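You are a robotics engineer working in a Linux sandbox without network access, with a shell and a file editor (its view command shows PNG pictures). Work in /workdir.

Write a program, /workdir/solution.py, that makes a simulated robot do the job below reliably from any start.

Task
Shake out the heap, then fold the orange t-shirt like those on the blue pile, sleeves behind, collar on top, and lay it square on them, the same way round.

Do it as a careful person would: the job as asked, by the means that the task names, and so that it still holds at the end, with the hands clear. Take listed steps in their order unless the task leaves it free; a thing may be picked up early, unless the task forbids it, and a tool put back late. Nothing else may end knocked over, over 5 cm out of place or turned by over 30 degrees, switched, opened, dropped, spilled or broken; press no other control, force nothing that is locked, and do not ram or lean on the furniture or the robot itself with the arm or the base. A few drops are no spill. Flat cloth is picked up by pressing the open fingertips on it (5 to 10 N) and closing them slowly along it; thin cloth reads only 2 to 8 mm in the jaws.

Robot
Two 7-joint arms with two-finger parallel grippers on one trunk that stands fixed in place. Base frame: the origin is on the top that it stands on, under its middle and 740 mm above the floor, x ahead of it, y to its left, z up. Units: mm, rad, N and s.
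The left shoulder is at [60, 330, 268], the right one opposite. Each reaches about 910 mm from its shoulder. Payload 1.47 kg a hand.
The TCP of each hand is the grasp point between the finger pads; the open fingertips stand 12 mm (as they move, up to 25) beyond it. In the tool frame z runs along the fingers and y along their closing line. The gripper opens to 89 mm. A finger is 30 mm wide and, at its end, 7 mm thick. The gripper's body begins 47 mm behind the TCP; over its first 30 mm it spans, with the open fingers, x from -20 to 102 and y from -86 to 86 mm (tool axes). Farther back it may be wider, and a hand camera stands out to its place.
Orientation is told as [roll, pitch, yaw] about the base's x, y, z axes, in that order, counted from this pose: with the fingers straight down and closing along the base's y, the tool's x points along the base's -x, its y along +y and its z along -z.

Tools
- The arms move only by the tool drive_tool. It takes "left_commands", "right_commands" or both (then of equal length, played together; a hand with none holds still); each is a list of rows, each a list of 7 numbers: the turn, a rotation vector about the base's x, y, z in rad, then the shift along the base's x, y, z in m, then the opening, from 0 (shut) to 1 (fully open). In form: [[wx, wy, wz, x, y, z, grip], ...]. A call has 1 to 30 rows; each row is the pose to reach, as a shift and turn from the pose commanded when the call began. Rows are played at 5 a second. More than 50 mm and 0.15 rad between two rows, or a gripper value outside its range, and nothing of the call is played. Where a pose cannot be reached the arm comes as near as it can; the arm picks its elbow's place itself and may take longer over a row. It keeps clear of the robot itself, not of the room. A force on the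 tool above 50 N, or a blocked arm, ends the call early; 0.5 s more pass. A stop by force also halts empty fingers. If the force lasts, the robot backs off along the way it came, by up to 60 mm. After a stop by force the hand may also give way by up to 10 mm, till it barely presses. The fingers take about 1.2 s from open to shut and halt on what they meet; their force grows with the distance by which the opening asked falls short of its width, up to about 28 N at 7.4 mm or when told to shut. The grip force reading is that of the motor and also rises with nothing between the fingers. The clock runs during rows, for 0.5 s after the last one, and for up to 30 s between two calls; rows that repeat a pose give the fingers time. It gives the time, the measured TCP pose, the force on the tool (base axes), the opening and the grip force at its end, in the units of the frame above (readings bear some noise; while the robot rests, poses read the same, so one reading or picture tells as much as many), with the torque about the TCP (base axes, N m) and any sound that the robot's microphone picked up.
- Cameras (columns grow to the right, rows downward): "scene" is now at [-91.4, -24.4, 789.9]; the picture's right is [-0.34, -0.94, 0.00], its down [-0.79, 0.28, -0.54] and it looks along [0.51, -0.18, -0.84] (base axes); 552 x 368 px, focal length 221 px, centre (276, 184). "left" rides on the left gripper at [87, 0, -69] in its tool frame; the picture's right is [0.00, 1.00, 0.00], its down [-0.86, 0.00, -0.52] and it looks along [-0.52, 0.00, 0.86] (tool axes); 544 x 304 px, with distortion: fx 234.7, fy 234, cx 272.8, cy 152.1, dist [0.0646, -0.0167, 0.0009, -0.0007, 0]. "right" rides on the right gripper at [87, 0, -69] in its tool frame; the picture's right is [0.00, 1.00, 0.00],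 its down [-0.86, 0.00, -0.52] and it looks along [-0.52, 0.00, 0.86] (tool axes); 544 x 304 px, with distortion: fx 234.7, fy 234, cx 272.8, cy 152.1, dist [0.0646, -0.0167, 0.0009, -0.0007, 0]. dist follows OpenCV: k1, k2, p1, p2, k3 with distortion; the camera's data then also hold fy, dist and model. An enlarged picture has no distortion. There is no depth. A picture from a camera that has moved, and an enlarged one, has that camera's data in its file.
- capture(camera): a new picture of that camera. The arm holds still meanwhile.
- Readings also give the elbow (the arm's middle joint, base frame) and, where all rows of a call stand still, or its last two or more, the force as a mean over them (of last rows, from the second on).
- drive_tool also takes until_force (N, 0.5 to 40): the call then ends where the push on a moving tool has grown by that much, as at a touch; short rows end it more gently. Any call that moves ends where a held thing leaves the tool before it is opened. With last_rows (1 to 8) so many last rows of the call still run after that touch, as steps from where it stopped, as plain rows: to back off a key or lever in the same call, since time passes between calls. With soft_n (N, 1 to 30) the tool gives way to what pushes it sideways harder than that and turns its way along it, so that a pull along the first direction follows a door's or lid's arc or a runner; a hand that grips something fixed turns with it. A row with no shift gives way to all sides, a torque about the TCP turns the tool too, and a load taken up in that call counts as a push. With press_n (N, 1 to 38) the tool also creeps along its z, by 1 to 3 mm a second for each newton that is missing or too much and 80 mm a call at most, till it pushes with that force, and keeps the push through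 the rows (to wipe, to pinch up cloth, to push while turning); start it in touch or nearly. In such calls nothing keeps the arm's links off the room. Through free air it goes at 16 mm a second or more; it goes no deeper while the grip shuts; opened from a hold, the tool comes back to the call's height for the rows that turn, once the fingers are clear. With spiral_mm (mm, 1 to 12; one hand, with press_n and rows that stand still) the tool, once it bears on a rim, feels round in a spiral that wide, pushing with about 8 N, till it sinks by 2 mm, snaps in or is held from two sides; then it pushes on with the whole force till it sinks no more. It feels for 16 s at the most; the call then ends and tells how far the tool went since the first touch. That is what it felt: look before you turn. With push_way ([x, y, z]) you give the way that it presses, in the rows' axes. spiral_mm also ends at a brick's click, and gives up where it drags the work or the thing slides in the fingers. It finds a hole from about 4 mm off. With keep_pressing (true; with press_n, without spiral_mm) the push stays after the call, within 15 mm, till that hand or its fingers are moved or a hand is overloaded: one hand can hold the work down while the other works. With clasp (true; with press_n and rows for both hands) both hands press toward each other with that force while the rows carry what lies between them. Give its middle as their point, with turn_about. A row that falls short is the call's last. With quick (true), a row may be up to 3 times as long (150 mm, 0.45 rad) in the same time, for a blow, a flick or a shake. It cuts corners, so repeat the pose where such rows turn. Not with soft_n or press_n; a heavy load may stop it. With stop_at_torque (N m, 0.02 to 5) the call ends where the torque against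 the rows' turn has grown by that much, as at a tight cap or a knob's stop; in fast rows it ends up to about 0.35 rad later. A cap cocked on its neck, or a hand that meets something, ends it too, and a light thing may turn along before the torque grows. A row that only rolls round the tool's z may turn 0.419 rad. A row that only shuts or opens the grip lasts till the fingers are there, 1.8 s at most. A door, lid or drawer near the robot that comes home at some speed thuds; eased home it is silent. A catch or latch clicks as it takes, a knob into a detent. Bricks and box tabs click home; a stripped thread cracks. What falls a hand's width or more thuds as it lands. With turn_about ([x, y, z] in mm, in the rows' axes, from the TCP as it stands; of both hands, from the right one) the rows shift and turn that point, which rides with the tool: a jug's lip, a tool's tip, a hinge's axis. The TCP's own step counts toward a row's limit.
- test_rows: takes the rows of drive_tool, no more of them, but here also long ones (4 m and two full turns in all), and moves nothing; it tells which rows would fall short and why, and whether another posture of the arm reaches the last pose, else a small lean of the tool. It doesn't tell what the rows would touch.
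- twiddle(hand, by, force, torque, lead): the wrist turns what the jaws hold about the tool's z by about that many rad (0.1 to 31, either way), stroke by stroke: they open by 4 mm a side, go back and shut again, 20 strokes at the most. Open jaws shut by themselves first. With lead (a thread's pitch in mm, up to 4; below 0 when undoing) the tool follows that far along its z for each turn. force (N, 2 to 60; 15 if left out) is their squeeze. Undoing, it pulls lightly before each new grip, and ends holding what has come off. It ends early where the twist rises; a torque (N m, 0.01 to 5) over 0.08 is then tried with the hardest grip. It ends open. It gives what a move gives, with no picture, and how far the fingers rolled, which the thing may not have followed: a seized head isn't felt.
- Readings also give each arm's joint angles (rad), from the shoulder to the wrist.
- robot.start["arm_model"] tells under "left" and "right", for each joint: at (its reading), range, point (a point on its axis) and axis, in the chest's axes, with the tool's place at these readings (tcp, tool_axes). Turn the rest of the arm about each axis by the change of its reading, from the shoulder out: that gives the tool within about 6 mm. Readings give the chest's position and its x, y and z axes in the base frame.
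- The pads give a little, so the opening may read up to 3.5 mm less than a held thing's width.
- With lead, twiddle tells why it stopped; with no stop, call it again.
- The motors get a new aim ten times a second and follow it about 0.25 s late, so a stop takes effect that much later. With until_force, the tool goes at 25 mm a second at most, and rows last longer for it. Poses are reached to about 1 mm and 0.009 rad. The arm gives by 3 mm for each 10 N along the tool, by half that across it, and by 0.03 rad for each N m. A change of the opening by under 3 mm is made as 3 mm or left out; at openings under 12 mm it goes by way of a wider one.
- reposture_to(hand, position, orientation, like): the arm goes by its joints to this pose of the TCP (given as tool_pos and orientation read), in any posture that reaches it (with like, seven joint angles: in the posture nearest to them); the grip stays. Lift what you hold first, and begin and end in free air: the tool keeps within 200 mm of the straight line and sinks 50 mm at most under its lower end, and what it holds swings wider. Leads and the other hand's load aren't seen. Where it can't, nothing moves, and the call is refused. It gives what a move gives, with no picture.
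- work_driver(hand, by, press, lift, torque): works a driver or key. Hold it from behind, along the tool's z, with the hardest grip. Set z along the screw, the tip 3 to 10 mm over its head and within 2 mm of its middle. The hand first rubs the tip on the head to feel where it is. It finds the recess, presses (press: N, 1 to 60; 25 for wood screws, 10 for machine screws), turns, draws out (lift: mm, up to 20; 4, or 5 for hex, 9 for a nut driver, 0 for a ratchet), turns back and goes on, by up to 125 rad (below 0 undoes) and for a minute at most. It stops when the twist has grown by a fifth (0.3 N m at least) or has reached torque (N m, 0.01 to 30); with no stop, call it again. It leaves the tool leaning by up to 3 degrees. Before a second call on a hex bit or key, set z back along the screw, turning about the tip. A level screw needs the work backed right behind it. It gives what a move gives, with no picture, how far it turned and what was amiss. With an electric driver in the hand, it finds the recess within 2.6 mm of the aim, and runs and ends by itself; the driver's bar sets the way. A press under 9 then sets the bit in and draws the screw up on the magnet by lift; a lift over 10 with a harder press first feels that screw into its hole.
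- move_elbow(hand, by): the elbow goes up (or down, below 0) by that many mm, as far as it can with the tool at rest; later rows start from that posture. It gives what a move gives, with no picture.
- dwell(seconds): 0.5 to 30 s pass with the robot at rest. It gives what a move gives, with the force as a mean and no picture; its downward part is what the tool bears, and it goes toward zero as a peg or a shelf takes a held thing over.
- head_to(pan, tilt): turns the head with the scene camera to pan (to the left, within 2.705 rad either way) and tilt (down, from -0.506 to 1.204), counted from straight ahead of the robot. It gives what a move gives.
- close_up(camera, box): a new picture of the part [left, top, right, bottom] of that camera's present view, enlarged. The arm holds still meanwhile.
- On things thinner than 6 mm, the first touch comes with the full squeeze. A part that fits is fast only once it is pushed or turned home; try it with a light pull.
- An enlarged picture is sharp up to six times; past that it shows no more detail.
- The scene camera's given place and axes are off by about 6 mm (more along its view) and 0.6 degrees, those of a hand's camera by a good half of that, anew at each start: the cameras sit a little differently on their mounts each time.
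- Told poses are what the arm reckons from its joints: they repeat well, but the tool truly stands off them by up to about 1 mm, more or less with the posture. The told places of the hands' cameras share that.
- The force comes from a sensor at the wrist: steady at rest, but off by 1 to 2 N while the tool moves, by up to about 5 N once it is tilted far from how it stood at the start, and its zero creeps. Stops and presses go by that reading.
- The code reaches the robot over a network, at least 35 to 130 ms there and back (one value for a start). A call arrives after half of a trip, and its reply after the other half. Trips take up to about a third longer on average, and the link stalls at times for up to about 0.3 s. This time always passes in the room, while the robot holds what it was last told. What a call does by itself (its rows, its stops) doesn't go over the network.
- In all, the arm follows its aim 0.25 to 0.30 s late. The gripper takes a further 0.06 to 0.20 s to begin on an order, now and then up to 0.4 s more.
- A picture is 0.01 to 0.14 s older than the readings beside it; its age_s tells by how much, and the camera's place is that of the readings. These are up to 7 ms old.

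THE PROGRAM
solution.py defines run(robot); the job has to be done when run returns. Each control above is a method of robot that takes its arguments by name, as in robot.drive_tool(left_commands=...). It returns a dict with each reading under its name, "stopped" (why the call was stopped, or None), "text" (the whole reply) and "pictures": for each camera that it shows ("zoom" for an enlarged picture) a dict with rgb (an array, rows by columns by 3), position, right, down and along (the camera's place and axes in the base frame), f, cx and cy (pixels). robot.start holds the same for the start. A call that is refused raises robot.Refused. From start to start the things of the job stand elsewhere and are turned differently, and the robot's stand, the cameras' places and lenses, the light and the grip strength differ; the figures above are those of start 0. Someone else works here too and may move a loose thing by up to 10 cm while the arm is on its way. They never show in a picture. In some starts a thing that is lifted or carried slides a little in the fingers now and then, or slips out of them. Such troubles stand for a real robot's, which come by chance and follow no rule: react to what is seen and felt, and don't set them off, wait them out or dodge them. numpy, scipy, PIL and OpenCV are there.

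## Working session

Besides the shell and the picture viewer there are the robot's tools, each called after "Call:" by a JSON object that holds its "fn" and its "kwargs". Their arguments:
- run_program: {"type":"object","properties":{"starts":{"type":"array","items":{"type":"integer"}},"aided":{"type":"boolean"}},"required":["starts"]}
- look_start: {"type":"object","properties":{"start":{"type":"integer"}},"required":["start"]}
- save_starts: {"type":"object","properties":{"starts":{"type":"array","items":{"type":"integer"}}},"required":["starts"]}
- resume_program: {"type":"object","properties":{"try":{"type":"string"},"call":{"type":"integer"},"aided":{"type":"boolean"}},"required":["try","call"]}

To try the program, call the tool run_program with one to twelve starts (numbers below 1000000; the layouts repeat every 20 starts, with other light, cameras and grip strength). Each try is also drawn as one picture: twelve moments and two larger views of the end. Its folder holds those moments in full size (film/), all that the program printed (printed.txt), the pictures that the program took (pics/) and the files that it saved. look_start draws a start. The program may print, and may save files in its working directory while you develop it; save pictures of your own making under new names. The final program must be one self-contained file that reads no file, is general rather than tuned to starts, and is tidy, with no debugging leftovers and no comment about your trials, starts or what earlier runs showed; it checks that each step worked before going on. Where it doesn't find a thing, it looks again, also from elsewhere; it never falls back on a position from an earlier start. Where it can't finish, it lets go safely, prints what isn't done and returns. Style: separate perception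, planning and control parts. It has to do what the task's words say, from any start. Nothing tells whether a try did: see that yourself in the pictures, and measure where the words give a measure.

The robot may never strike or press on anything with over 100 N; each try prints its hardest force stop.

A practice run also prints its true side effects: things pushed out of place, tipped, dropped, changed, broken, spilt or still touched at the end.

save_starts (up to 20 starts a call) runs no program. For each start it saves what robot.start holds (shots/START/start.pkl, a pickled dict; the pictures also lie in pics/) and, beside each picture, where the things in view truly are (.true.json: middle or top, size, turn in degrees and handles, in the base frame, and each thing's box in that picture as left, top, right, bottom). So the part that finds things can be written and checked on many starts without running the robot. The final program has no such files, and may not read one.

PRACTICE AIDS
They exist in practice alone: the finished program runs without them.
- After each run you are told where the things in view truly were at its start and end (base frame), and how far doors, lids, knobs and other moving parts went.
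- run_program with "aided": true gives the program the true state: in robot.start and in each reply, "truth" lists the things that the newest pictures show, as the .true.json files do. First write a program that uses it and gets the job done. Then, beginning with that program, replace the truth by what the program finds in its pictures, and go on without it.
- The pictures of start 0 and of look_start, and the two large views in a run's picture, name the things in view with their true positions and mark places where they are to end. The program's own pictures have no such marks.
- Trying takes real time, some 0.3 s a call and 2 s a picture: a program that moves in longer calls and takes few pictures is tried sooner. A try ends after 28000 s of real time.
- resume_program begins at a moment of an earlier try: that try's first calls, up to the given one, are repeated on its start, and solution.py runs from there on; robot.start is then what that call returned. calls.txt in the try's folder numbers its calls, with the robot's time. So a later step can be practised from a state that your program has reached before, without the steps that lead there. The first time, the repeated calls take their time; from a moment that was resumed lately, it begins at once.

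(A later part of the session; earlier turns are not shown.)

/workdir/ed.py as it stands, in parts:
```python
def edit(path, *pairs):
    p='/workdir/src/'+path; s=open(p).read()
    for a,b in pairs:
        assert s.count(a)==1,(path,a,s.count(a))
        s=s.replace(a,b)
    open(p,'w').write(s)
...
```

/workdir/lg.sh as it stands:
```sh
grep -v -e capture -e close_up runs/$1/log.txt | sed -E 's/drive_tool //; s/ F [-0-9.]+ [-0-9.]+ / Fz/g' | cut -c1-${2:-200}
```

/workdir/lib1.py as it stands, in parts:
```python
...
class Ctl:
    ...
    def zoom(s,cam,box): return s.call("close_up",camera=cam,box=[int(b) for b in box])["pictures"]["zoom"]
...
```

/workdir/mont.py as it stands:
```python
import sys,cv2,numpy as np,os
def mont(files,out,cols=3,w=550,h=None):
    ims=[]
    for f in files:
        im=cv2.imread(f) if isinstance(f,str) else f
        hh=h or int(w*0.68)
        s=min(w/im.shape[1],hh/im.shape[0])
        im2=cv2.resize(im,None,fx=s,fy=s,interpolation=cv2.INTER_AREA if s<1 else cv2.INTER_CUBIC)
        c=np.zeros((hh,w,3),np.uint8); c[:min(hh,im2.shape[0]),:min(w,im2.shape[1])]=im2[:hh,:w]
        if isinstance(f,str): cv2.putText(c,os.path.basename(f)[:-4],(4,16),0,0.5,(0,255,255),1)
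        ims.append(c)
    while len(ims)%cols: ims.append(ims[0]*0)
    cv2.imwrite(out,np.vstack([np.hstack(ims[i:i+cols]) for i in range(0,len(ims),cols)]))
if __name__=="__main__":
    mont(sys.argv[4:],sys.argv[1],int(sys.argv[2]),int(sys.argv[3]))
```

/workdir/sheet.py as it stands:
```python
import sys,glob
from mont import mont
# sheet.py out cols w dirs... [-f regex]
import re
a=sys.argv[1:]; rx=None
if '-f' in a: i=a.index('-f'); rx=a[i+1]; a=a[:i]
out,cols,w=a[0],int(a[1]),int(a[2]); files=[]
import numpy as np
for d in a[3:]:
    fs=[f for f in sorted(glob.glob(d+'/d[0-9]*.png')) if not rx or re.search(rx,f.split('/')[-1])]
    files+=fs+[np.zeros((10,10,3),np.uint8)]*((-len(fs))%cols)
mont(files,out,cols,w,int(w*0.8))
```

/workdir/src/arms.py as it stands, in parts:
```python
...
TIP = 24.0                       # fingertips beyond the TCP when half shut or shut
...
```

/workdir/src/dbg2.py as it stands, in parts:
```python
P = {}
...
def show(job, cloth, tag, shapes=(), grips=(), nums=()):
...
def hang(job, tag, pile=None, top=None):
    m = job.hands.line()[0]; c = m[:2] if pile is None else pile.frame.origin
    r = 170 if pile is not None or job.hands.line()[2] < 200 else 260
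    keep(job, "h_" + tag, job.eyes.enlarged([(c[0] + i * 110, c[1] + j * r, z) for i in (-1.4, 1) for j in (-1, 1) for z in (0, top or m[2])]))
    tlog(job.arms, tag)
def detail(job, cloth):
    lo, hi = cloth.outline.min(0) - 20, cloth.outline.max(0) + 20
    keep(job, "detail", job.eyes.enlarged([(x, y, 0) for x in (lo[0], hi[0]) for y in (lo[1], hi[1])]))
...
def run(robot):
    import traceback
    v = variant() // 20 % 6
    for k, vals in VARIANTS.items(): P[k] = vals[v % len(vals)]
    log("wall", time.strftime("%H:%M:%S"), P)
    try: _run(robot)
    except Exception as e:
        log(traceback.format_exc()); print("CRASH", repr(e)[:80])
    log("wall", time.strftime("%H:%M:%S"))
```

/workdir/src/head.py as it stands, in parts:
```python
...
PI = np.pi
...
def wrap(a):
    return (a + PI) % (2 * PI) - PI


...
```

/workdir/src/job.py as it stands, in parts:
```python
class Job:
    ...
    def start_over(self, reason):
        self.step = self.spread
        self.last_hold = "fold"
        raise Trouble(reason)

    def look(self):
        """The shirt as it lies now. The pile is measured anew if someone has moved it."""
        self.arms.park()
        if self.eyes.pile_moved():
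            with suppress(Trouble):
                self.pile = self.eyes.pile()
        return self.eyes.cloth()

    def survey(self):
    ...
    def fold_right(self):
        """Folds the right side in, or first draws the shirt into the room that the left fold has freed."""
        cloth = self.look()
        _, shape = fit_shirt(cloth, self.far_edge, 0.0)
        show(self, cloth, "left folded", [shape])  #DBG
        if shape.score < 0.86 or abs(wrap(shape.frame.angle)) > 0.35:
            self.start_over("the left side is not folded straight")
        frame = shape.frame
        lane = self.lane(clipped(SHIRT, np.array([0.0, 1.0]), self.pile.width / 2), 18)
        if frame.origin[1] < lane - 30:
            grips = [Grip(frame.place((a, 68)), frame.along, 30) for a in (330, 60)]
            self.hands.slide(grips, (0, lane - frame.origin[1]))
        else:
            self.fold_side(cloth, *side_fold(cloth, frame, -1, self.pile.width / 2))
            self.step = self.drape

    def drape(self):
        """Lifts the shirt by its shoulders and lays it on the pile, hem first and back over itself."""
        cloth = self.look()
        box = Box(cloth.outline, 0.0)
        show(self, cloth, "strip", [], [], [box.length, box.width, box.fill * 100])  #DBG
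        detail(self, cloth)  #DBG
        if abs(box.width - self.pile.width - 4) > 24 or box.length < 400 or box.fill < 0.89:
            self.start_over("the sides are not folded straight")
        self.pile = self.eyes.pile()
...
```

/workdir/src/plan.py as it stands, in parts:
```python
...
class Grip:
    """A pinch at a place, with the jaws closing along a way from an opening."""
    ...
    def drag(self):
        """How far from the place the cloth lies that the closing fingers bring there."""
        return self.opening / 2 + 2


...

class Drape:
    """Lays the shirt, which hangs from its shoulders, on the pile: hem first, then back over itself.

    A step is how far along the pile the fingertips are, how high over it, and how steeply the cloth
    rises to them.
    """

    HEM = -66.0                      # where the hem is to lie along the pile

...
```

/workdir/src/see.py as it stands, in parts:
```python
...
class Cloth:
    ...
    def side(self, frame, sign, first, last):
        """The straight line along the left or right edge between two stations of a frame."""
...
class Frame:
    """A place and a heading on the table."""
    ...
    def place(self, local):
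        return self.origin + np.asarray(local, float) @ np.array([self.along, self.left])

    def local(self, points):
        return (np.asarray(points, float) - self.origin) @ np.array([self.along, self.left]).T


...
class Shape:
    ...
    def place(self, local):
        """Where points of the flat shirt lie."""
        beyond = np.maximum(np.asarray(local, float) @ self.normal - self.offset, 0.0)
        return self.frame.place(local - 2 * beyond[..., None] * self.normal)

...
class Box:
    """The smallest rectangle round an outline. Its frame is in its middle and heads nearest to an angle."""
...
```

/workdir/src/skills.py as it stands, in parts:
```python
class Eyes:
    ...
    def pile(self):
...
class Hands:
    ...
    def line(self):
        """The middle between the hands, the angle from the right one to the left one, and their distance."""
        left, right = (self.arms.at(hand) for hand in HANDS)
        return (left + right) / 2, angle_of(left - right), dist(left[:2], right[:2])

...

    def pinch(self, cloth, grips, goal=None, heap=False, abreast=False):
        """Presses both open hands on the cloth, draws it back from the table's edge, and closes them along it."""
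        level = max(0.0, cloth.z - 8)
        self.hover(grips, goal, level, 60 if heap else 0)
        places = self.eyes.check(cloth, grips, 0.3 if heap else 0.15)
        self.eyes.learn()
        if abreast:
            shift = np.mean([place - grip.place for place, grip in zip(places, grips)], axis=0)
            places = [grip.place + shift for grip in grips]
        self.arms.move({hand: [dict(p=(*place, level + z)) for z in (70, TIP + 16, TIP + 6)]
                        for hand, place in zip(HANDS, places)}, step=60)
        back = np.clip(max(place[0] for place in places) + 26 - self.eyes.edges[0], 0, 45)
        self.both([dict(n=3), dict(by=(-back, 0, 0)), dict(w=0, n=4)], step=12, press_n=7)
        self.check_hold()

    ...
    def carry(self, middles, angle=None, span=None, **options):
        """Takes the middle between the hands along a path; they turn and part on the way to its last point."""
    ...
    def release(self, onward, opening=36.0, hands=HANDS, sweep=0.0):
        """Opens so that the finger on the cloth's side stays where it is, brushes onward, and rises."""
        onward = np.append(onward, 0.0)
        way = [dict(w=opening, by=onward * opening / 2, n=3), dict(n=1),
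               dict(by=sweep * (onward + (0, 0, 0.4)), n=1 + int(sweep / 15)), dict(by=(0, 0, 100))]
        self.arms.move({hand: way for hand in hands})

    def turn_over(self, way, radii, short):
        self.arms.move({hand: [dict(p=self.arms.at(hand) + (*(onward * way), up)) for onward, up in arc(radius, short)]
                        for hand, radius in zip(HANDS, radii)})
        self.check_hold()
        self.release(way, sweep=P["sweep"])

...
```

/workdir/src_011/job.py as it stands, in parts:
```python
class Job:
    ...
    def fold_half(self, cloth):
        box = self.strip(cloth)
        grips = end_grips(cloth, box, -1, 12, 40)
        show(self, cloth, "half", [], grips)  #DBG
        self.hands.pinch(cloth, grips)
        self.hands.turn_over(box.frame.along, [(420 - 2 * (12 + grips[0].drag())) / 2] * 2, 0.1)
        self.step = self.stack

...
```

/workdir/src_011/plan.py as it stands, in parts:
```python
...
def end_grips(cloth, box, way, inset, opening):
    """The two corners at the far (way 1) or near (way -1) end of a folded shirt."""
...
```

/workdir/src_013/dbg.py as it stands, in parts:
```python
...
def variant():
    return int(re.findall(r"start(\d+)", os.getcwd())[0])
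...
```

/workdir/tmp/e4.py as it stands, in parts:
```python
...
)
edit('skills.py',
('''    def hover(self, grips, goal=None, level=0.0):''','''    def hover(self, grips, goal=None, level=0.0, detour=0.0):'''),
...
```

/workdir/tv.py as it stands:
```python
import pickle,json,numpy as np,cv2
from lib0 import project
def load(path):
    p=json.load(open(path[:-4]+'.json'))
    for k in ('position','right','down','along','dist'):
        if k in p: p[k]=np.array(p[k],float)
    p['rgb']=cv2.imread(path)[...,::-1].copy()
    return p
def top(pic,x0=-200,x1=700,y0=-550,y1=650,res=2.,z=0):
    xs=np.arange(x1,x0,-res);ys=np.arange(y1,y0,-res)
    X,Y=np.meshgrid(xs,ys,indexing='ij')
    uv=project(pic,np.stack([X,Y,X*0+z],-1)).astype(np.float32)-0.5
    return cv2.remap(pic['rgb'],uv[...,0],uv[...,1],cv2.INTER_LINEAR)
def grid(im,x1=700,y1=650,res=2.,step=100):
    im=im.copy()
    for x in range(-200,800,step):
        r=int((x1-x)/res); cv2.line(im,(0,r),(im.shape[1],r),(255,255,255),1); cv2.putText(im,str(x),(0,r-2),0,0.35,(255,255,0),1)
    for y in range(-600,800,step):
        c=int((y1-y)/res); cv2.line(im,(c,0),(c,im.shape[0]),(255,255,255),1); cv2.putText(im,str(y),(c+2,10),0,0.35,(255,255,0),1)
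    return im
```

```bash
cd /workdir && cp -r src src_017 && cat ed.py && sed -n 118,150p runs/017_start153/calls.txt | cut -c1-120; grep -n -B6 -A3 'SHOW 12' runs/017_start153/log.txt | cut -c1-200; cat mock.py | head -80
```

```text
def edit(path, *pairs):
    p='/workdir/src/'+path; s=open(p).read()
    for a,b in pairs:
        assert s.count(a)==1,(path,a,s.count(a))
        s=s.replace(a,b)
    open(p,'w').write(s)
def between(path,a,b=None):
    s=open('/workdir/src/'+path).read(); i=s.index(a); j=s.index(b,i) if b else len(s); return s[i:j]
118 204.3 s drive_tool
119 208.1 s drive_tool
120 210.4 s drive_tool
121 212.8 s drive_tool
122 215.1 s reposture_to
123 218.1 s reposture_to
124 219.1 s drive_tool
125 219.2 s capture
126 219.3 s capture
127 219.4 s close_up
128 219.5 s close_up
129 219.6 s capture
130 222.6 s reposture_to
131 224.6 s drive_tool
132 224.7 s capture
133 226.0 s reposture_to
134 227.5 s drive_tool
135 227.5 s capture
136 232.9 s reposture_to
137 234.3 s drive_tool
138 234.4 s capture
139 237.9 s reposture_to
140 240.5 s reposture_to
141 243.0 s drive_tool
142 243.0 s capture
143 243.1 s capture
144 244.6 s drive_tool
145 248.8 s drive_tool
146 252.7 s drive_tool
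147 252.8 s close_up
148 255.6 s drive_tool
149 257.6 s drive_tool
150 259.9 s drive_tool
177-[123] reposture_to t=218.1 real=6  |l 380 480 300 F 0.2 0.0 -0.3 w35.5 q -0.4 -0.4 -0.0 2.2 -0.0 1.3 -0.4 |r 380 -480 300 F 0.3 -0.2 0.3 w36.0 q -0.4 -0.4 -0.0 2.2 -0.0 1.3 -0.4
178-[124] drive_tool t=219.1 real=1  |l 380 480 300 F 0.3 0.0 0.0 w35.5 q -0.4 -0.4 -0.0 2.2 -0.0 1.3 -0.4 |r 380 -479 300 F 0.4 -0.2 -0.2 w36.0 q -0.4 -0.4 -0.0 2.2 -0.0 1.3 -0.4
179-[125] capture t=None real=1 
180-  beside 0.0
181-[126] capture t=None real=1 
182-[127] close_up t=None real=1 
183:  SHOW 12 strip 438 190 93 print 0.0
184-  TRUTH strip [[167, -74, 12], [166, -25, 16], [484, -85, 7], [483, -5, 23]] neck [582.0, -36.0, 3.0] open 0.53 top 30.0 {}
185-  PILE [346.0, 220.0, 31.0] 112.0
186-[128] close_up t=None real=1 
"""Dry run with a scripted series of drawn shirts: checks row limits, reach and python errors."""
import sys,os,pickle,numpy as np,importlib.util,shutil,glob
from scipy.spatial.transform import Rotation as Rot
sys.path.insert(0,'/workdir')
import tv
class Refused(Exception): pass
class Mock:
    Refused=Refused
    def __init__(s):
        s.start=pickle.load(open('/workdir/shots/0/start.pkl','rb')); s.t=0
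        s.s={k:v for k,v in s.start.items() if k!='pictures'}
    def out(s,**k): s.s['time']=round(s.t,1); return dict(s.s,pictures={},stopped=None,**k)
    def drive_tool(s,quick=False,**k):
        for h in('left','right'):
            rows=k.get(h+'_commands')
            if not rows: continue
            assert 1<=len(rows)<=30
            r=np.array([[0]*7]+rows); mm=3 if quick else 1
            assert np.all(np.linalg.norm(np.diff(r[:,3:6],axis=0),axis=1)<=0.05*mm+1e-9),'shift'
            assert np.all(np.linalg.norm(np.diff(r[:,:3],axis=0),axis=1)<=0.15*mm+1e-9),('turn',np.linalg.norm(np.diff(r[:,:3],axis=0),axis=1))
            s.s[h+'_tool_pos']=list(np.array(s.s[h+'_tool_pos'])+r[-1,3:6]*1000)
            R=Rot.from_rotvec(r[-1,:3])*Rot.from_euler('xyz',s.s[h+'_orientation'])
            s.s[h+'_orientation']=list(R.as_euler('xyz'))
            s.s[h+'_width']=max(4,round(r[-1,6]*88.8,1)); n=len(rows)
            yaw=s.s[h+'_orientation'][2]; roll=m.wrap(yaw-m.middle_yaw(h,s.s[h+'_tool_pos']))
            f=R.apply([0,0,-1.]); s.s[h+'_joint angles']=[0,0,0,0,0,np.arccos(min(1,-f[2])),roll*(1 if h=='left' else -1)]
        s.t+=0.6+0.2*n; return s.out()
    def reposture_to(s,hand,position,orientation,like):
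        s.s[hand+'_tool_pos']=position; s.s[hand+'_orientation']=orientation; s.s[hand+'_joint angles']=like; s.t+=2.3; return s.out()
    def capture(s,camera): return dict(stopped=None,pictures={camera:tv.load(D+'003_scene.png')})
    def close_up(s,camera,box): return dict(stopped=None,pictures={'zoom':tv.load(D+'004_zoom.png')})
    def __getattr__(s,n): return lambda **k:s.out()
D='/workdir/runs/007_start108/pics/'
if __name__=='__main__':
    d='/workdir/tmp/mock_start'+sys.argv[1]; shutil.rmtree(d,ignore_errors=True); os.makedirs(d); os.chdir(d)
    sp=importlib.util.spec_from_file_location('sol','/workdir/solution.py'); m=importlib.util.module_from_spec(sp); sp.loader.exec_module(m)
    px,py,pa=[float(v) for v in sys.argv[2:5]] if len(sys.argv)>2 else (375,380,124)
    def pile(self):
        o=m.Frame((px,py),np.radians(pa-90)).place([(-110,60),(-95,92),(110,92),(110,-92),(-95,-92),(-110,-60)]); return m.Pile(o,42.)
    m.Eyes.pile=pile
    m.Eyes.check=lambda self,c,g,w:[x.place for x in g]
    m.Eyes.hem_on=lambda self,p,L=[np.array([m.Drape.HEM,0]),np.array([-110.,15])]:L.pop()
    m.Eyes.heap=lambda self,p,z:(self.from_above('right',p,430),self.last)[1]
    m.Eyes.pile_moved=lambda self:False
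    m.Eyes.faults=lambda self,p:[self.from_above('left',p.frame.origin,420,turned=t) for t in (0,1)] and []
    class V: pass
    def drawn(self,polys,fish=None):
        v=V(); v.z=5; v.seen=np.ones(m.GRID.shape[:2],bool); v.orange=np.any([m.painted(p) for p in polys if len(p)>2],0); v.white=~v.seen
        if fish is not None: v.white=np.linalg.norm(m.GRID-fish,axis=2)<30
        v.rgb=np.dstack([v.orange*200]*3).astype(np.uint8); c=m.Cloth(v,self.edges); c.by_head=True; return c
    faceup=len(sys.argv)>5
    def script(self):
        y=m.free_lane(pile(0),m.SHIRT,150,38); y2=m.free_lane(pile(0),m.clipped(m.SHIRT,np.array([0,1.]),92),150,18); print('lanes',y,y2)
        yield m.Cloth(m.Map(tv.load(D+'004_zoom.png'),5),self.edges)
        yield drawn(self,m.Shape(520,y,0,0,50).parts())
        if faceup:
            yield drawn(self,m.Shape(385,y,0).parts(),(440,y))
            yield drawn(self,m.Shape(370,np.clip(y,-190,-120)-25,-np.pi/2).parts(),(370,y))
        yield drawn(self,m.Shape(395,y,0).parts())
        if y<y2-30: yield drawn(self,m.Shape(375,y,0,np.pi/2,92).parts()); y=y2
        yield drawn(self,m.Shape(375,y,0,np.pi/2,92).parts())
        strip=m.clipped(m.clipped(m.SHIRT,np.array([0,1.]),92),np.array([0,-1.]),92)
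        yield drawn(self,[strip+(170,y)])
        yield drawn(self,[m.clipped(strip,np.array([-1.,0]),-210)+(130,y)])
    def cloth(self):
        self.arms.park()
        if not hasattr(self,'gen'): self.gen=script(self)
        c=self.last=next(self.gen); return c
    m.Eyes.cloth=cloth
    m.profile=lambda j:0
    R=Mock(); m.run(R); print('mock ok',R.t)
```

```bash
cd /workdir && cat > e1.py <<'EOF'
from ed import edit, between
edit('plan.py', ('class Drape:', '''def end_grips(cloth, box, way, inset, opening, far_edge):
    """Grips at both corners of the far end (way 1) or the near end (way -1) of a folded shirt, and its frame."""
    end = box.length / 2
    slants = [wrap(cloth.side(box.frame, sign, 30 - end, end - 40).angle - box.frame.angle) for sign in (1, -1)]
    frame = Frame(box.frame.origin, box.frame.angle + np.mean(slants) + (PI if way < 0 else 0.0))
    sides = [frame.local(cloth.side(frame, sign, end - 110, end - 30).place((end - 25, 0)))[1] for sign in (1, -1)]
    half = max((sides[0] - sides[1]) / 2 - 13, 78)
    across = np.mean(sides) + np.array([half, -half])
    station = min(frame.local(cloth.end(frame, b))[0] for b in across) - inset
    station -= max(0.0, max(frame.place((station, b))[0] for b in across) - far_edge - 5)
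    grips = [Grip(frame.place((station, b)), frame.along, opening) for b in across][::way]
    return grips, station + end - grips[0].drag(), -frame.along


class Drape:'''))
edit('job.py', ('    def drape(self):', '''    def fold_half(self):
        cloth = self.look()
        box = Box(cloth.outline, 0.0)
        show(self, cloth, "strip", [], [], [box.length, box.width, box.fill * 100])  #DBG
        detail(self, cloth)  #DBG
        if abs(box.width - self.pile.width - 4) > 24 or box.length < 400 or box.fill < 0.89:
            self.start_over("the sides are not folded straight")
        grips, free, way = end_grips(cloth, box, -1, 12, 42, self.far_edge)
        radius = free - self.pile.length + P["more"]
        show(self, cloth, "half", [], grips, [radius])  #DBG
        self.hands.pinch(cloth, grips, Frame(box.frame.place((200, 0)), box.frame.angle), abreast=True)
        self.hands.turn_over(way, [radius] * 2, 0.1)
        self.step = self.stack

    def stack(self):
        cloth = self.look()
        box = Box(cloth.outline, 0.0)
        show(self, cloth, "packet", [], [], [box.length, box.width, box.fill * 100])  #DBG
        detail(self, cloth)  #DBG
        self.pile = self.eyes.pile()
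        sign = P["held"]
        grips, hanging, way = end_grips(cloth, box, sign, P["inset"], P["open"], self.far_edge)
        show(self, cloth, "stack", [], grips, [hanging])  #DBG
        hands, frame, top = self.hands, self.pile.frame, self.pile.top + TIP
        hands.pinch(cloth, grips, frame, abreast=True, level=P["level"])
        middle, _, span = hands.line()
        lifted = middle[:2] + way * hanging * 0.6
        hands.carry([(*lifted, TIP + hanging * 0.8), (*lifted, top + hanging + 50)], step=35)
        hang(self, "packet")  #DBG
        end = hanging - box.length / 2 + P["past"]

        def over(back, height):
            return (*frame.place((-sign * (end - back), 0)), top + height)

        hands.carry([over(hanging - P["touch"] + 15, hanging + 50)], frame.angle + PI / 2, span + P["taut"], step=30, hold=4)
        hang(self, "over", self.pile)  #DBG
        hands.carry([over(hanging - P["touch"], hanging + 10), over(hanging / 2 - P["touch"], hanging / 2)], step=25)
        hang(self, "mid", self.pile)  #DBG
        hands.carry([over(25, P["low"] + 20), over(0, P["low"])], step=25)
        hang(self, "down", self.pile)  #DBG
        hands.release(-sign * frame.along, sweep=P["brush"])
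        self.step = self.check

    def drape(self):'''),
("            self.step = self.drape", "            self.step = self.drape if P['held'] == 0 else self.fold_half"),
("        self.pile = self.eyes.pile()\n        self.step = self.spread", "        self.pile = self.eyes.pile()\n        self.step = self.spread\n        if self.arms.robot.start['time'] > 5: self.step, self.last_hold = getattr(self, P['resume']), P['last']  #DBG"))
edit('skills.py', ("heap=False, abreast=False):", "heap=False, abreast=False, level=0.0):"),
 ("level = max(0.0, cloth.z - 8)", "level = max(level, cloth.z - 8)"))
edit('dbg2.py', ("    v = variant() // 20 % 6\n", "    v = variant() // 20 % 6 if robot.start['time'] < 5 else int(re.findall(r'runs/(\\d+)', os.getcwd())[0]) - FIRST_RUN\n"))
EOF
python3 e1.py && cat > src/var.py <<'EOF'
FIRST_RUN = 18
VARIANTS = dict(bias=[0.4], inset=[10, 16], open=[42, 50], level=[6], low=[16], sweep=[25], taut=[4], brush=[8], short=[0.3], end=[127], shoulder=[152], redo=[0], steps=[4],
  held=[-1, 1], more=[8], past=[0], touch=[15], resume=["fold_half"], last=["fold"])
EOF
sh b.sh
```

```text
(no output)
```

Call:
{"fn": "resume_program", "kwargs": {"try": "017_start153", "call": 124, "aided": true}}

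```text
start 153: the program ran to its end; ended at 324 s after 57 calls; force stops 0; side effects: none; picture: runs/018_start153/film.png
truly, at the start (base frame, mm): orange t-shirt middle [392.0, -119.0, 32.0], its own corners (two of the hem, then the upper outer ends) [[471.0, -115.0, 1.0], [399.0, -124.0, 1.0], [343.0, -21.0, 1.0], [447.0, -196.0, 1.0]], the middle of its top edge [308.0, -97.0, 5.0], 20% lying open
truly, at the end (base frame, mm): orange t-shirt middle [397.0, -119.0, 5.0], its own corners (two of the hem, then the upper outer ends) [[175.0, -276.0, 9.0], [176.0, 27.0, 2.0], [459.0, 88.0, 18.0], [500.0, -340.0, 6.0]], the middle of its top edge [576.0, -99.0, 2.0], 91% lying open; folded blue t-shirt middle [346.0, 220.0, 31.0], turned 112.0 degrees; folded blue t-shirt middle [338.0, 212.0, 10.0], turned 110.0 degrees
the sides are not folded straight
Not done: the shirt is not folded on the pile (the sides are not folded straight).
```

```bash
cd /workdir; sh lg.sh 018_start153 150 | head -30; python3 sheet.py s.png 4 400 runs/018_start153
```

```text
wall 23:22:38 {'bias': 0.4, 'inset': 10, 'open': 42, 'level': 6, 'low': 16, 'sweep': 25, 'taut': 4, 'brush': 8, 'short': 0.3, 'end': 127, 'shoulder': 
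[1] head_to t=227.1 real=2  |l 380 480 299 Fz-0.3 w36.0 q -0.4 -0.4 -0.0 2.3 -0.0 1.3 -0.4 |r 380 -479 300 Fz0.1 w35.5 q -0.4 -0.4 -0.0 2.3 -0.0 1.3 -
[5] reposture_to t=230.4 real=6  |l 358 250 322 Fz0.0 w36.0 q 0.3 -0.5 0.1 2.3 -0.1 1.5 1.5 |r 380 -479 300 Fz0.2 w35.5 q -0.4 -0.4 -0.0 2.3 -0.0 1.3 
[6] t=231.8 real=2  |l 358 249 322 Fz-0.1 w88.8 q 0.3 -0.5 0.1 2.2 -0.1 1.5 1.5 |r 380 -479 300 Fz0.1 w35.5 q -0.4 -0.4 -0.0 2.3 -0.0 1.3 -0.4
[8] reposture_to t=233.3 real=3  |l 326 169 304 Fz0.2 w88.8 q 0.8 -0.5 0.0 2.3 -0.3 1.5 2.1 |r 380 -480 300 Fz0.2 w35.5 q -0.4 -0.4 -0.0 2.3 -0.0 1.3 
[9] t=234.7 real=2  |l 326 170 304 Fz0.0 w88.8 q 0.8 -0.5 0.0 2.3 -0.3 1.5 2.0 |r 380 -479 300 Fz0.1 w35.5 q -0.4 -0.4 -0.0 2.3 -0.0 1.3 -0.4
[11] reposture_to t=240.2 real=8  |l 366 274 304 Fz-0.2 w88.8 q -0.1 -0.5 0.0 2.3 0.3 1.5 -2.1 |r 380 -479 300 Fz0.0 w35.5 q -0.4 -0.4 -0.0 2.3 -0.0 1
[12] t=241.6 real=2  |l 366 274 305 Fz-0.2 w88.8 q -0.1 -0.5 0.0 2.3 0.3 1.5 -2.1 |r 380 -479 300 Fz0.0 w35.5 q -0.4 -0.4 -0.0 2.3 -0.0 1.3 -0.4
  pile [350. 219.] 113 181 218 40
[14] reposture_to t=243.2 real=2  |l 380 480 300 Fz0.0 w88.8 q -0.4 -0.4 -0.0 2.2 -0.0 1.3 -1.6 |r 380 -479 300 Fz0.0 w35.5 q -0.4 -0.4 -0.0 2.3 -0.0 
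[15] t=244.3 real=1  |l 380 479 300 Fz-0.1 w88.8 q -0.4 -0.4 -0.0 2.2 -0.0 1.3 -1.6 |r 380 -479 300 Fz0.4 w35.5 q -0.4 -0.4 -0.0 2.3 -0.0 1.3 -0.4
  beside 0.0
  SHOW 1 strip 444 322 69 print 0.0
  TRUTH strip [[176, -113, 16], [164, -6, 15], [471, -98, 10], [473, -256, 9]] neck [589.0, -31.0, 2.0] open 0.66 top 27.0 {}
  PILE [346.0, 220.0, 31.0] 112.0
  TROUBLE the sides are not folded straight
[20] t=246.2 real=2  |l 380 479 300 Fz-0.4 w45.1 q -0.4 -0.4 -0.0 2.2 -0.0 1.3 -1.6 |r 380 -479 300 Fz0.2 w44.9 q -0.4 -0.4 -0.0 2.2 -0.0 1.3 -0.4
  beside 0.0
  SHOW 3 spread 0.676 0.948 [ 175. -119.    8.    0.  400.] [186.  35. -12. 102.  63.] print 0.0
  TRUTH spread [[176, -113, 16], [164, -6, 15], [471, -98, 10], [473, -256, 9]] neck [589.0, -31.0, 2.0] open 0.66 top 27.0 {}
  PILE [346.0, 220.0, 31.0] 112.0
  READY 0.676 210 175 1 0.15
  SHOW 4 shoulders  print 0.0
[24] reposture_to t=248.8 real=4  |l 588 22 130 Fz-0.6 w45.1 q 0.5 0.6 0.0 1.5 -0.0 1.0 -1.2 |r 380 -480 300 Fz0.2 w44.9 q -0.4 -0.4 -0.0 2.2 -0.0 1.3
[25] reposture_to t=250.4 real=3  |l 588 25 130 Fz0.0 w45.1 q 0.5 0.6 0.0 1.5 -0.0 1.0 -1.2 |r 533 -191 128 Fz-0.3 w44.9 q -0.0 0.2 0.3 2.1 -0.1 0.8 -
[26] t=252.1 real=3  |l 588 24 130 Fz-0.3 w45.1 q 0.5 0.6 0.0 1.5 -0.0 1.0 -1.3 |r 535 -192 132 Fz0.3 w44.9 q -0.0 0.2 0.3 2.1 -0.1 0.9 -1.0
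  shift left [ 4. -6.] 0.011
  shift right [ 2. -2.] 0.006
  edges (588.0, -424.0) [ 0.848 -0.708 -0.825 -0.001 -0.002 -0.003]
[29] t=253.7 real=6  |l 592 17 30 Fz0.6 w45.1 q 0.5 0.7 0.0 1.6 -0.0 0.8 -1.2 |r 537 -195 31 Fz0.3 w44.9 q 0.0 0.4 0.3 2.1 -0.2 0.6 -0.9
```

View /workdir/s.png

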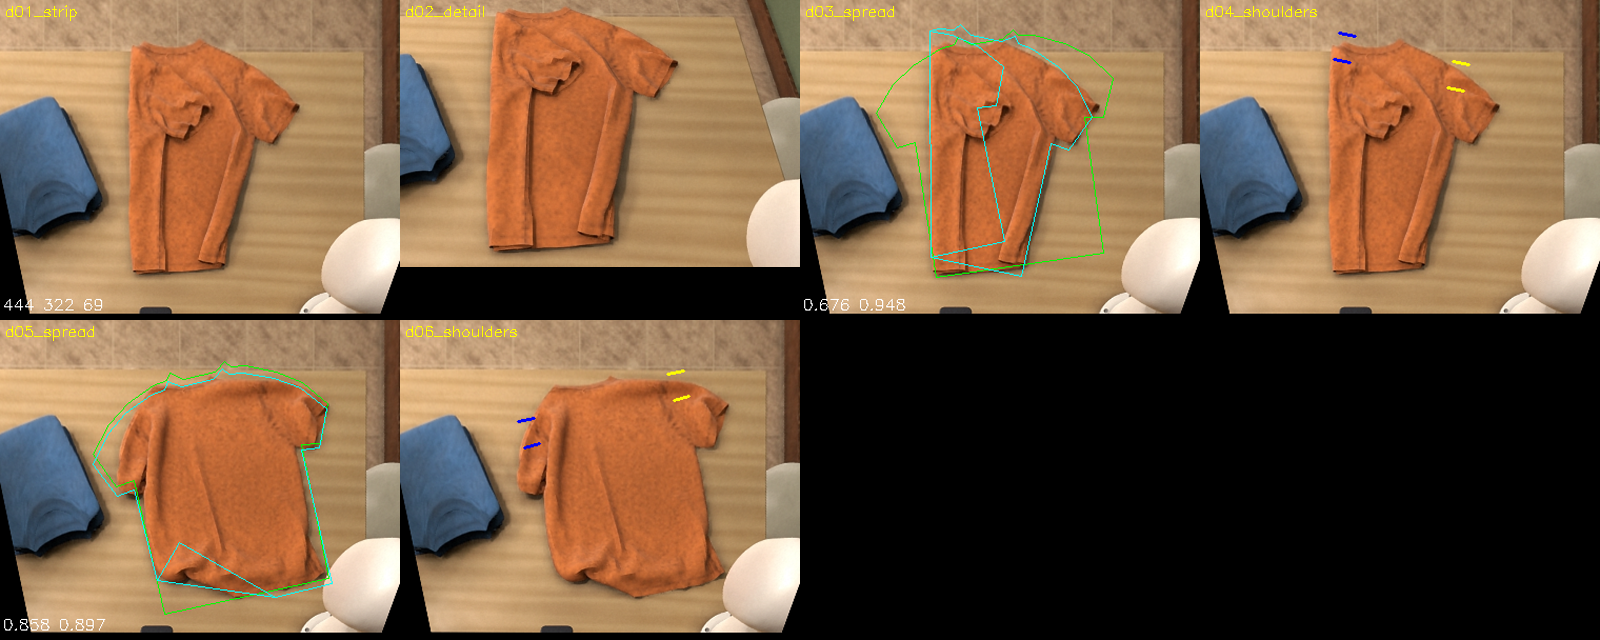

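```bash
cd /workdir && python3 sheet.py s.png 8 250 runs/017_start{132,196} -f 'spread|hem\.|shoulders|tips|side'; grep -B3 -m1 'TROUBLE the table' runs/017_start132/log.txt | cut -c1-220; grep -h REFUSED -A1 runs/017_start132/log.txt | cut -c1-250; ls runs/017_start132/pics | grep -E 'left|right' | grep png | tr '\n' ' '
```

```text
[100] capture t=None real=1 
  shift left [-2. -2.] 0.005
[101] capture t=None real=1 
  TROUBLE the table is not in view
  REFUSED left [ 3.397e+02 -2.780e+01  1.899e+02  1.700e+00  1.000e-01 -1.000e-01
  8.880e+01] it found no way there; nothing moved
000_left.png 000_right.png 011_left.png 015_left.png 019_left.png 029_right.png 033_left.png 034_right.png 060_left.png 061_right.png 086_left.png 087_right.png 125_left.png 126_right.png 137_left.png 138_right.png 150_left.png 151_right.png 163_left.png 164_right.png 175_right.png 179_left.png 180_right.png 191_right.png 195_left.png 196_right.png 219_left.png 220_right.png 
```

View /workdir/s.png

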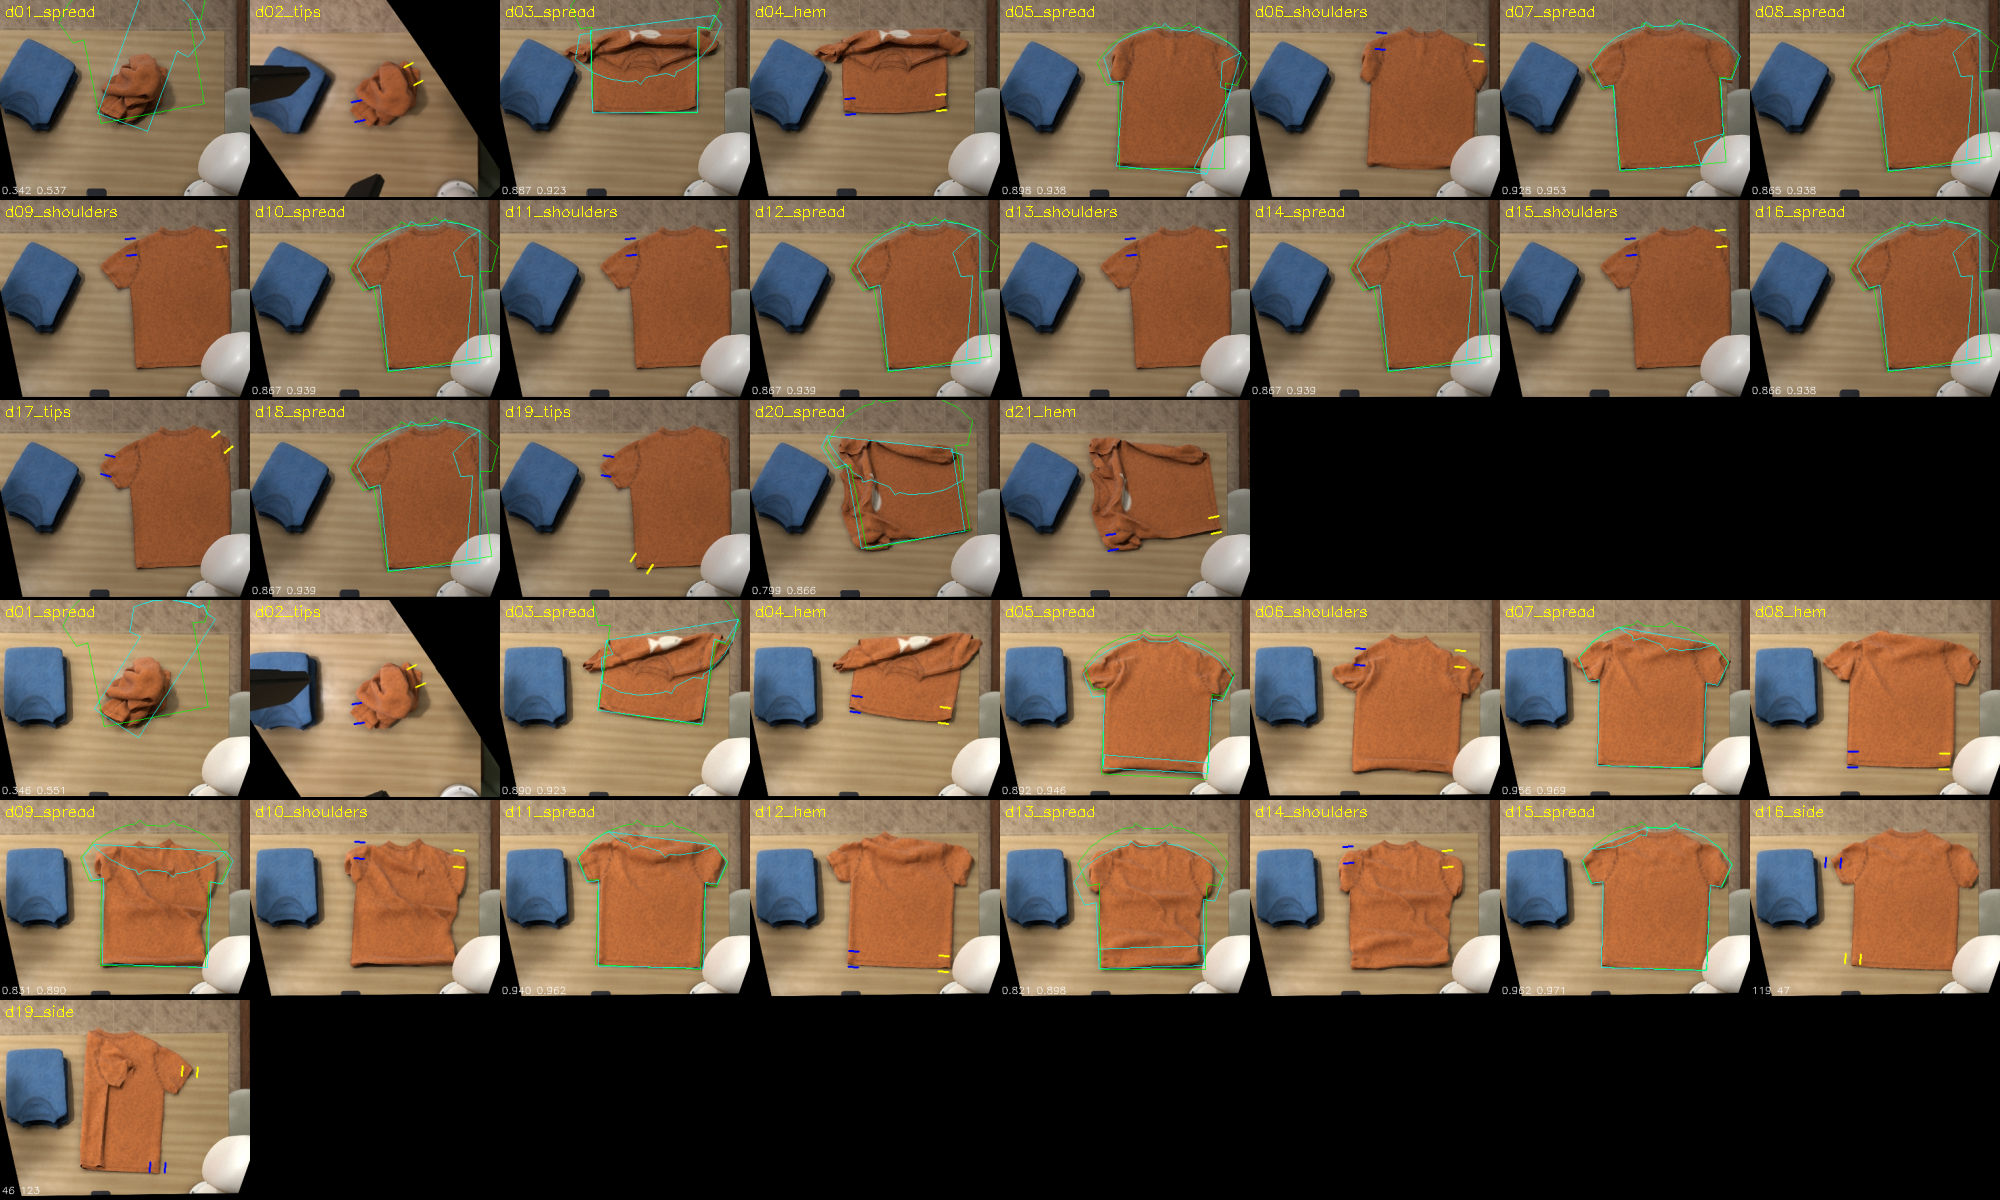

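```bash
cd /workdir && ls runs/017_start196/pics/*zoom.png | tr '\n' ' '; python3 - <<'EOF'
import glob
from mont import mont
f=sorted(glob.glob('runs/017_start196/pics/*zoom.png'))[3:9]
f+= [sorted(glob.glob('runs/017_start153/pics/*zoom.png'))[k] for k in (3,4)]
f+= [sorted(glob.glob('runs/017_start132/pics/*zoom.png'))[k] for k in (4,)]
mont(f,'s.png',3,640,420)
EOF
sh lg.sh 017_start196 210 | grep -A22 'SHOW 8 hem' | cut -c1-200
```

```text
runs/017_start196/pics/007_zoom.png runs/017_start196/pics/024_zoom.png runs/017_start196/pics/056_zoom.png runs/017_start196/pics/081_zoom.png runs/017_start196/pics/105_zoom.png runs/017_start196/pics/129_zoom.png runs/017_start196/pics/151_zoom.png runs/017_start196/pics/173_zoom.png runs/017_start196/pics/195_zoom.png runs/017_start196/pics/211_zoom.png runs/017_start196/pics/224_zoom.png runs/017_start196/pics/240_zoom.png runs/017_start196/pics/241_zoom.png runs/017_start196/pics/261_zoom.png runs/017_start196/pics/268_zoom.png runs/017_start196/pics/270_zoom.png   SHOW 8 hem  print 0.0
[86] reposture_to t=146.1 real=4  |l 193 -15 130 Fz-0.2 w44.4 q 1.2 -0.2 0.0 2.5 0.0 0.8 -0.4 |r 380 -480 300 Fz-0.3 w43.6 q -0.4 -0.4 -0.0 2.2 -0.0 1.3 -1.6
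[87] reposture_to t=147.9 real=2  |l 194 -14 130 Fz-0.3 w44.4 q 1.2 -0.2 0.0 2.5 0.0 0.8 -0.4 |r 200 -288 126 Fz1.8 w43.6 q 0.4 -0.5 -0.1 2.8 -0.0 1.4 -1.2
[88] t=149.5 real=2  |l 194 -14 130 Fz-0.2 w41.2 q 1.2 -0.2 0.0 2.5 0.0 0.8 -0.4 |r 202 -289 126 Fz1.6 w43.6 q 0.4 -0.5 -0.1 2.8 -0.0 1.4 -1.2
  shift left [-0. -4.] 0.012
  shift right [4. 4.] 0.015
  edges (578.0, -426.0) [ 3.1780e+00 -1.7360e+00 -1.0028e+01 -7.0000e-03 -3.0000e-03  1.0000e-02]
[91] t=151.7 real=8  |l 193 -18 30 Fz-0.3 w41.2 q 1.2 0.1 0.0 2.6 -0.0 0.4 -0.4 |r 203 -285 30 Fz4.8 w42.0 q 0.4 -0.4 -0.1 3.0 -0.1 0.8 -1.2
[92] t=165.9 real=112  |l 195 -20 27 Fz7.1 w7.6 q 1.2 0.1 0.0 2.6 -0.0 0.4 -0.4 |r 201 -286 28 Fz8.9 w2.8 q 0.4 -0.3 -0.1 3.0 -0.1 0.8 -1.2
[93] t=168.9 real=20  |l 379 29 478 Fz-1.0 w3.6 q 0.9 0.0 -0.2 1.3 0.0 1.8 -0.8 |r 379 -227 481 Fz-0.6 w2.8 q 0.4 -0.4 -0.1 1.7 -0.0 1.8 -1.2
[94] t=170.2 real=8  |l 379 46 478 Fz-0.2 w3.6 q 0.9 -0.0 -0.2 1.4 -0.0 1.8 -0.8 |r 379 -245 481 Fz-0.5 w2.8 q 0.4 -0.4 -0.1 1.7 -0.0 1.8 -1.3
[95] t=171.0 real=5  |l 379 43 478 Fz0.1 w3.6 q 0.9 -0.0 -0.2 1.3 -0.0 1.8 -0.8 |r 379 -242 480 Fz-0.5 w2.8 q 0.4 -0.4 -0.1 1.7 -0.0 1.8 -1.2
[96] t=172.7 real=12  |l 378 43 478 Fz0.0 w3.6 q 1.0 -0.0 -0.2 1.4 -0.0 1.8 -0.8 |r 380 -241 481 Fz0.0 w2.8 q 0.4 -0.4 -0.1 1.7 -0.0 1.8 -1.2
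[97] t=174.9 real=14  |l 593 -22 466 Fz-0.6 w3.2 q 0.8 0.3 -0.3 1.1 0.1 1.3 -1.0 |r 600 -311 471 Fz-0.6 w2.8 q 0.2 0.3 -0.3 1.0 0.1 1.7 -1.6
[98] t=178.5 real=30  |l 203 -28 64 Fz-0.1 w3.2 q 1.2 0.0 0.0 2.6 0.0 0.6 -0.4 |r 213 -310 64 Fz1.3 w2.8 q 0.3 -0.5 -0.2 3.0 -0.1 1.0 -1.3
[99] t=180.9 real=11  |l 181 -27 163 Fz0.1 w44.4 q 1.3 -0.2 -0.0 2.5 -0.0 0.9 -0.3 |r 197 -309 161 Fz2.0 w43.6 q 0.4 -0.5 -0.2 2.7 -0.1 1.6 -1.3
[100] reposture_to t=182.7 real=3  |l 182 -27 163 Fz-0.1 w44.4 q 1.3 -0.2 -0.0 2.5 -0.0 0.9 -0.3 |r 380 -480 300 Fz-0.1 w43.6 q -0.4 -0.4 -0.0 2.2 -0.0 1.3 -1.6
[101] reposture_to t=185.6 real=5  |l 380 480 300 Fz-0.3 w44.4 q -0.4 -0.4 -0.0 2.2 -0.0 1.3 -1.6 |r 380 -480 300 Fz0.1 w43.6 q -0.4 -0.4 -0.0 2.2 -0.0 1.3 -1.6
[102] t=186.6 real=2  |l 380 480 300 Fz-0.3 w44.4 q -0.4 -0.4 -0.0 2.2 -0.0 1.3 -1.6 |r 380 -480 300 Fz0.0 w43.6 q -0.4 -0.4 -0.0 2.2 -0.0 1.3 -1.6
  beside 0.0
  SHOW 9 spread 0.831 0.890 [ 173. -166.   -1.    0.  400.] [ 175. -172.   -2.   -2.  134.] print 0.0
  TRUTH spread [[188, -308, 1], [171, -3, 6], [472, -4, 1], [469, -313, 1]] neck [543.0, -168.0, 2.0] open 0.8 top 40.0 {}
  PILE [405.0, 191.0, 31.0] 90.0
```

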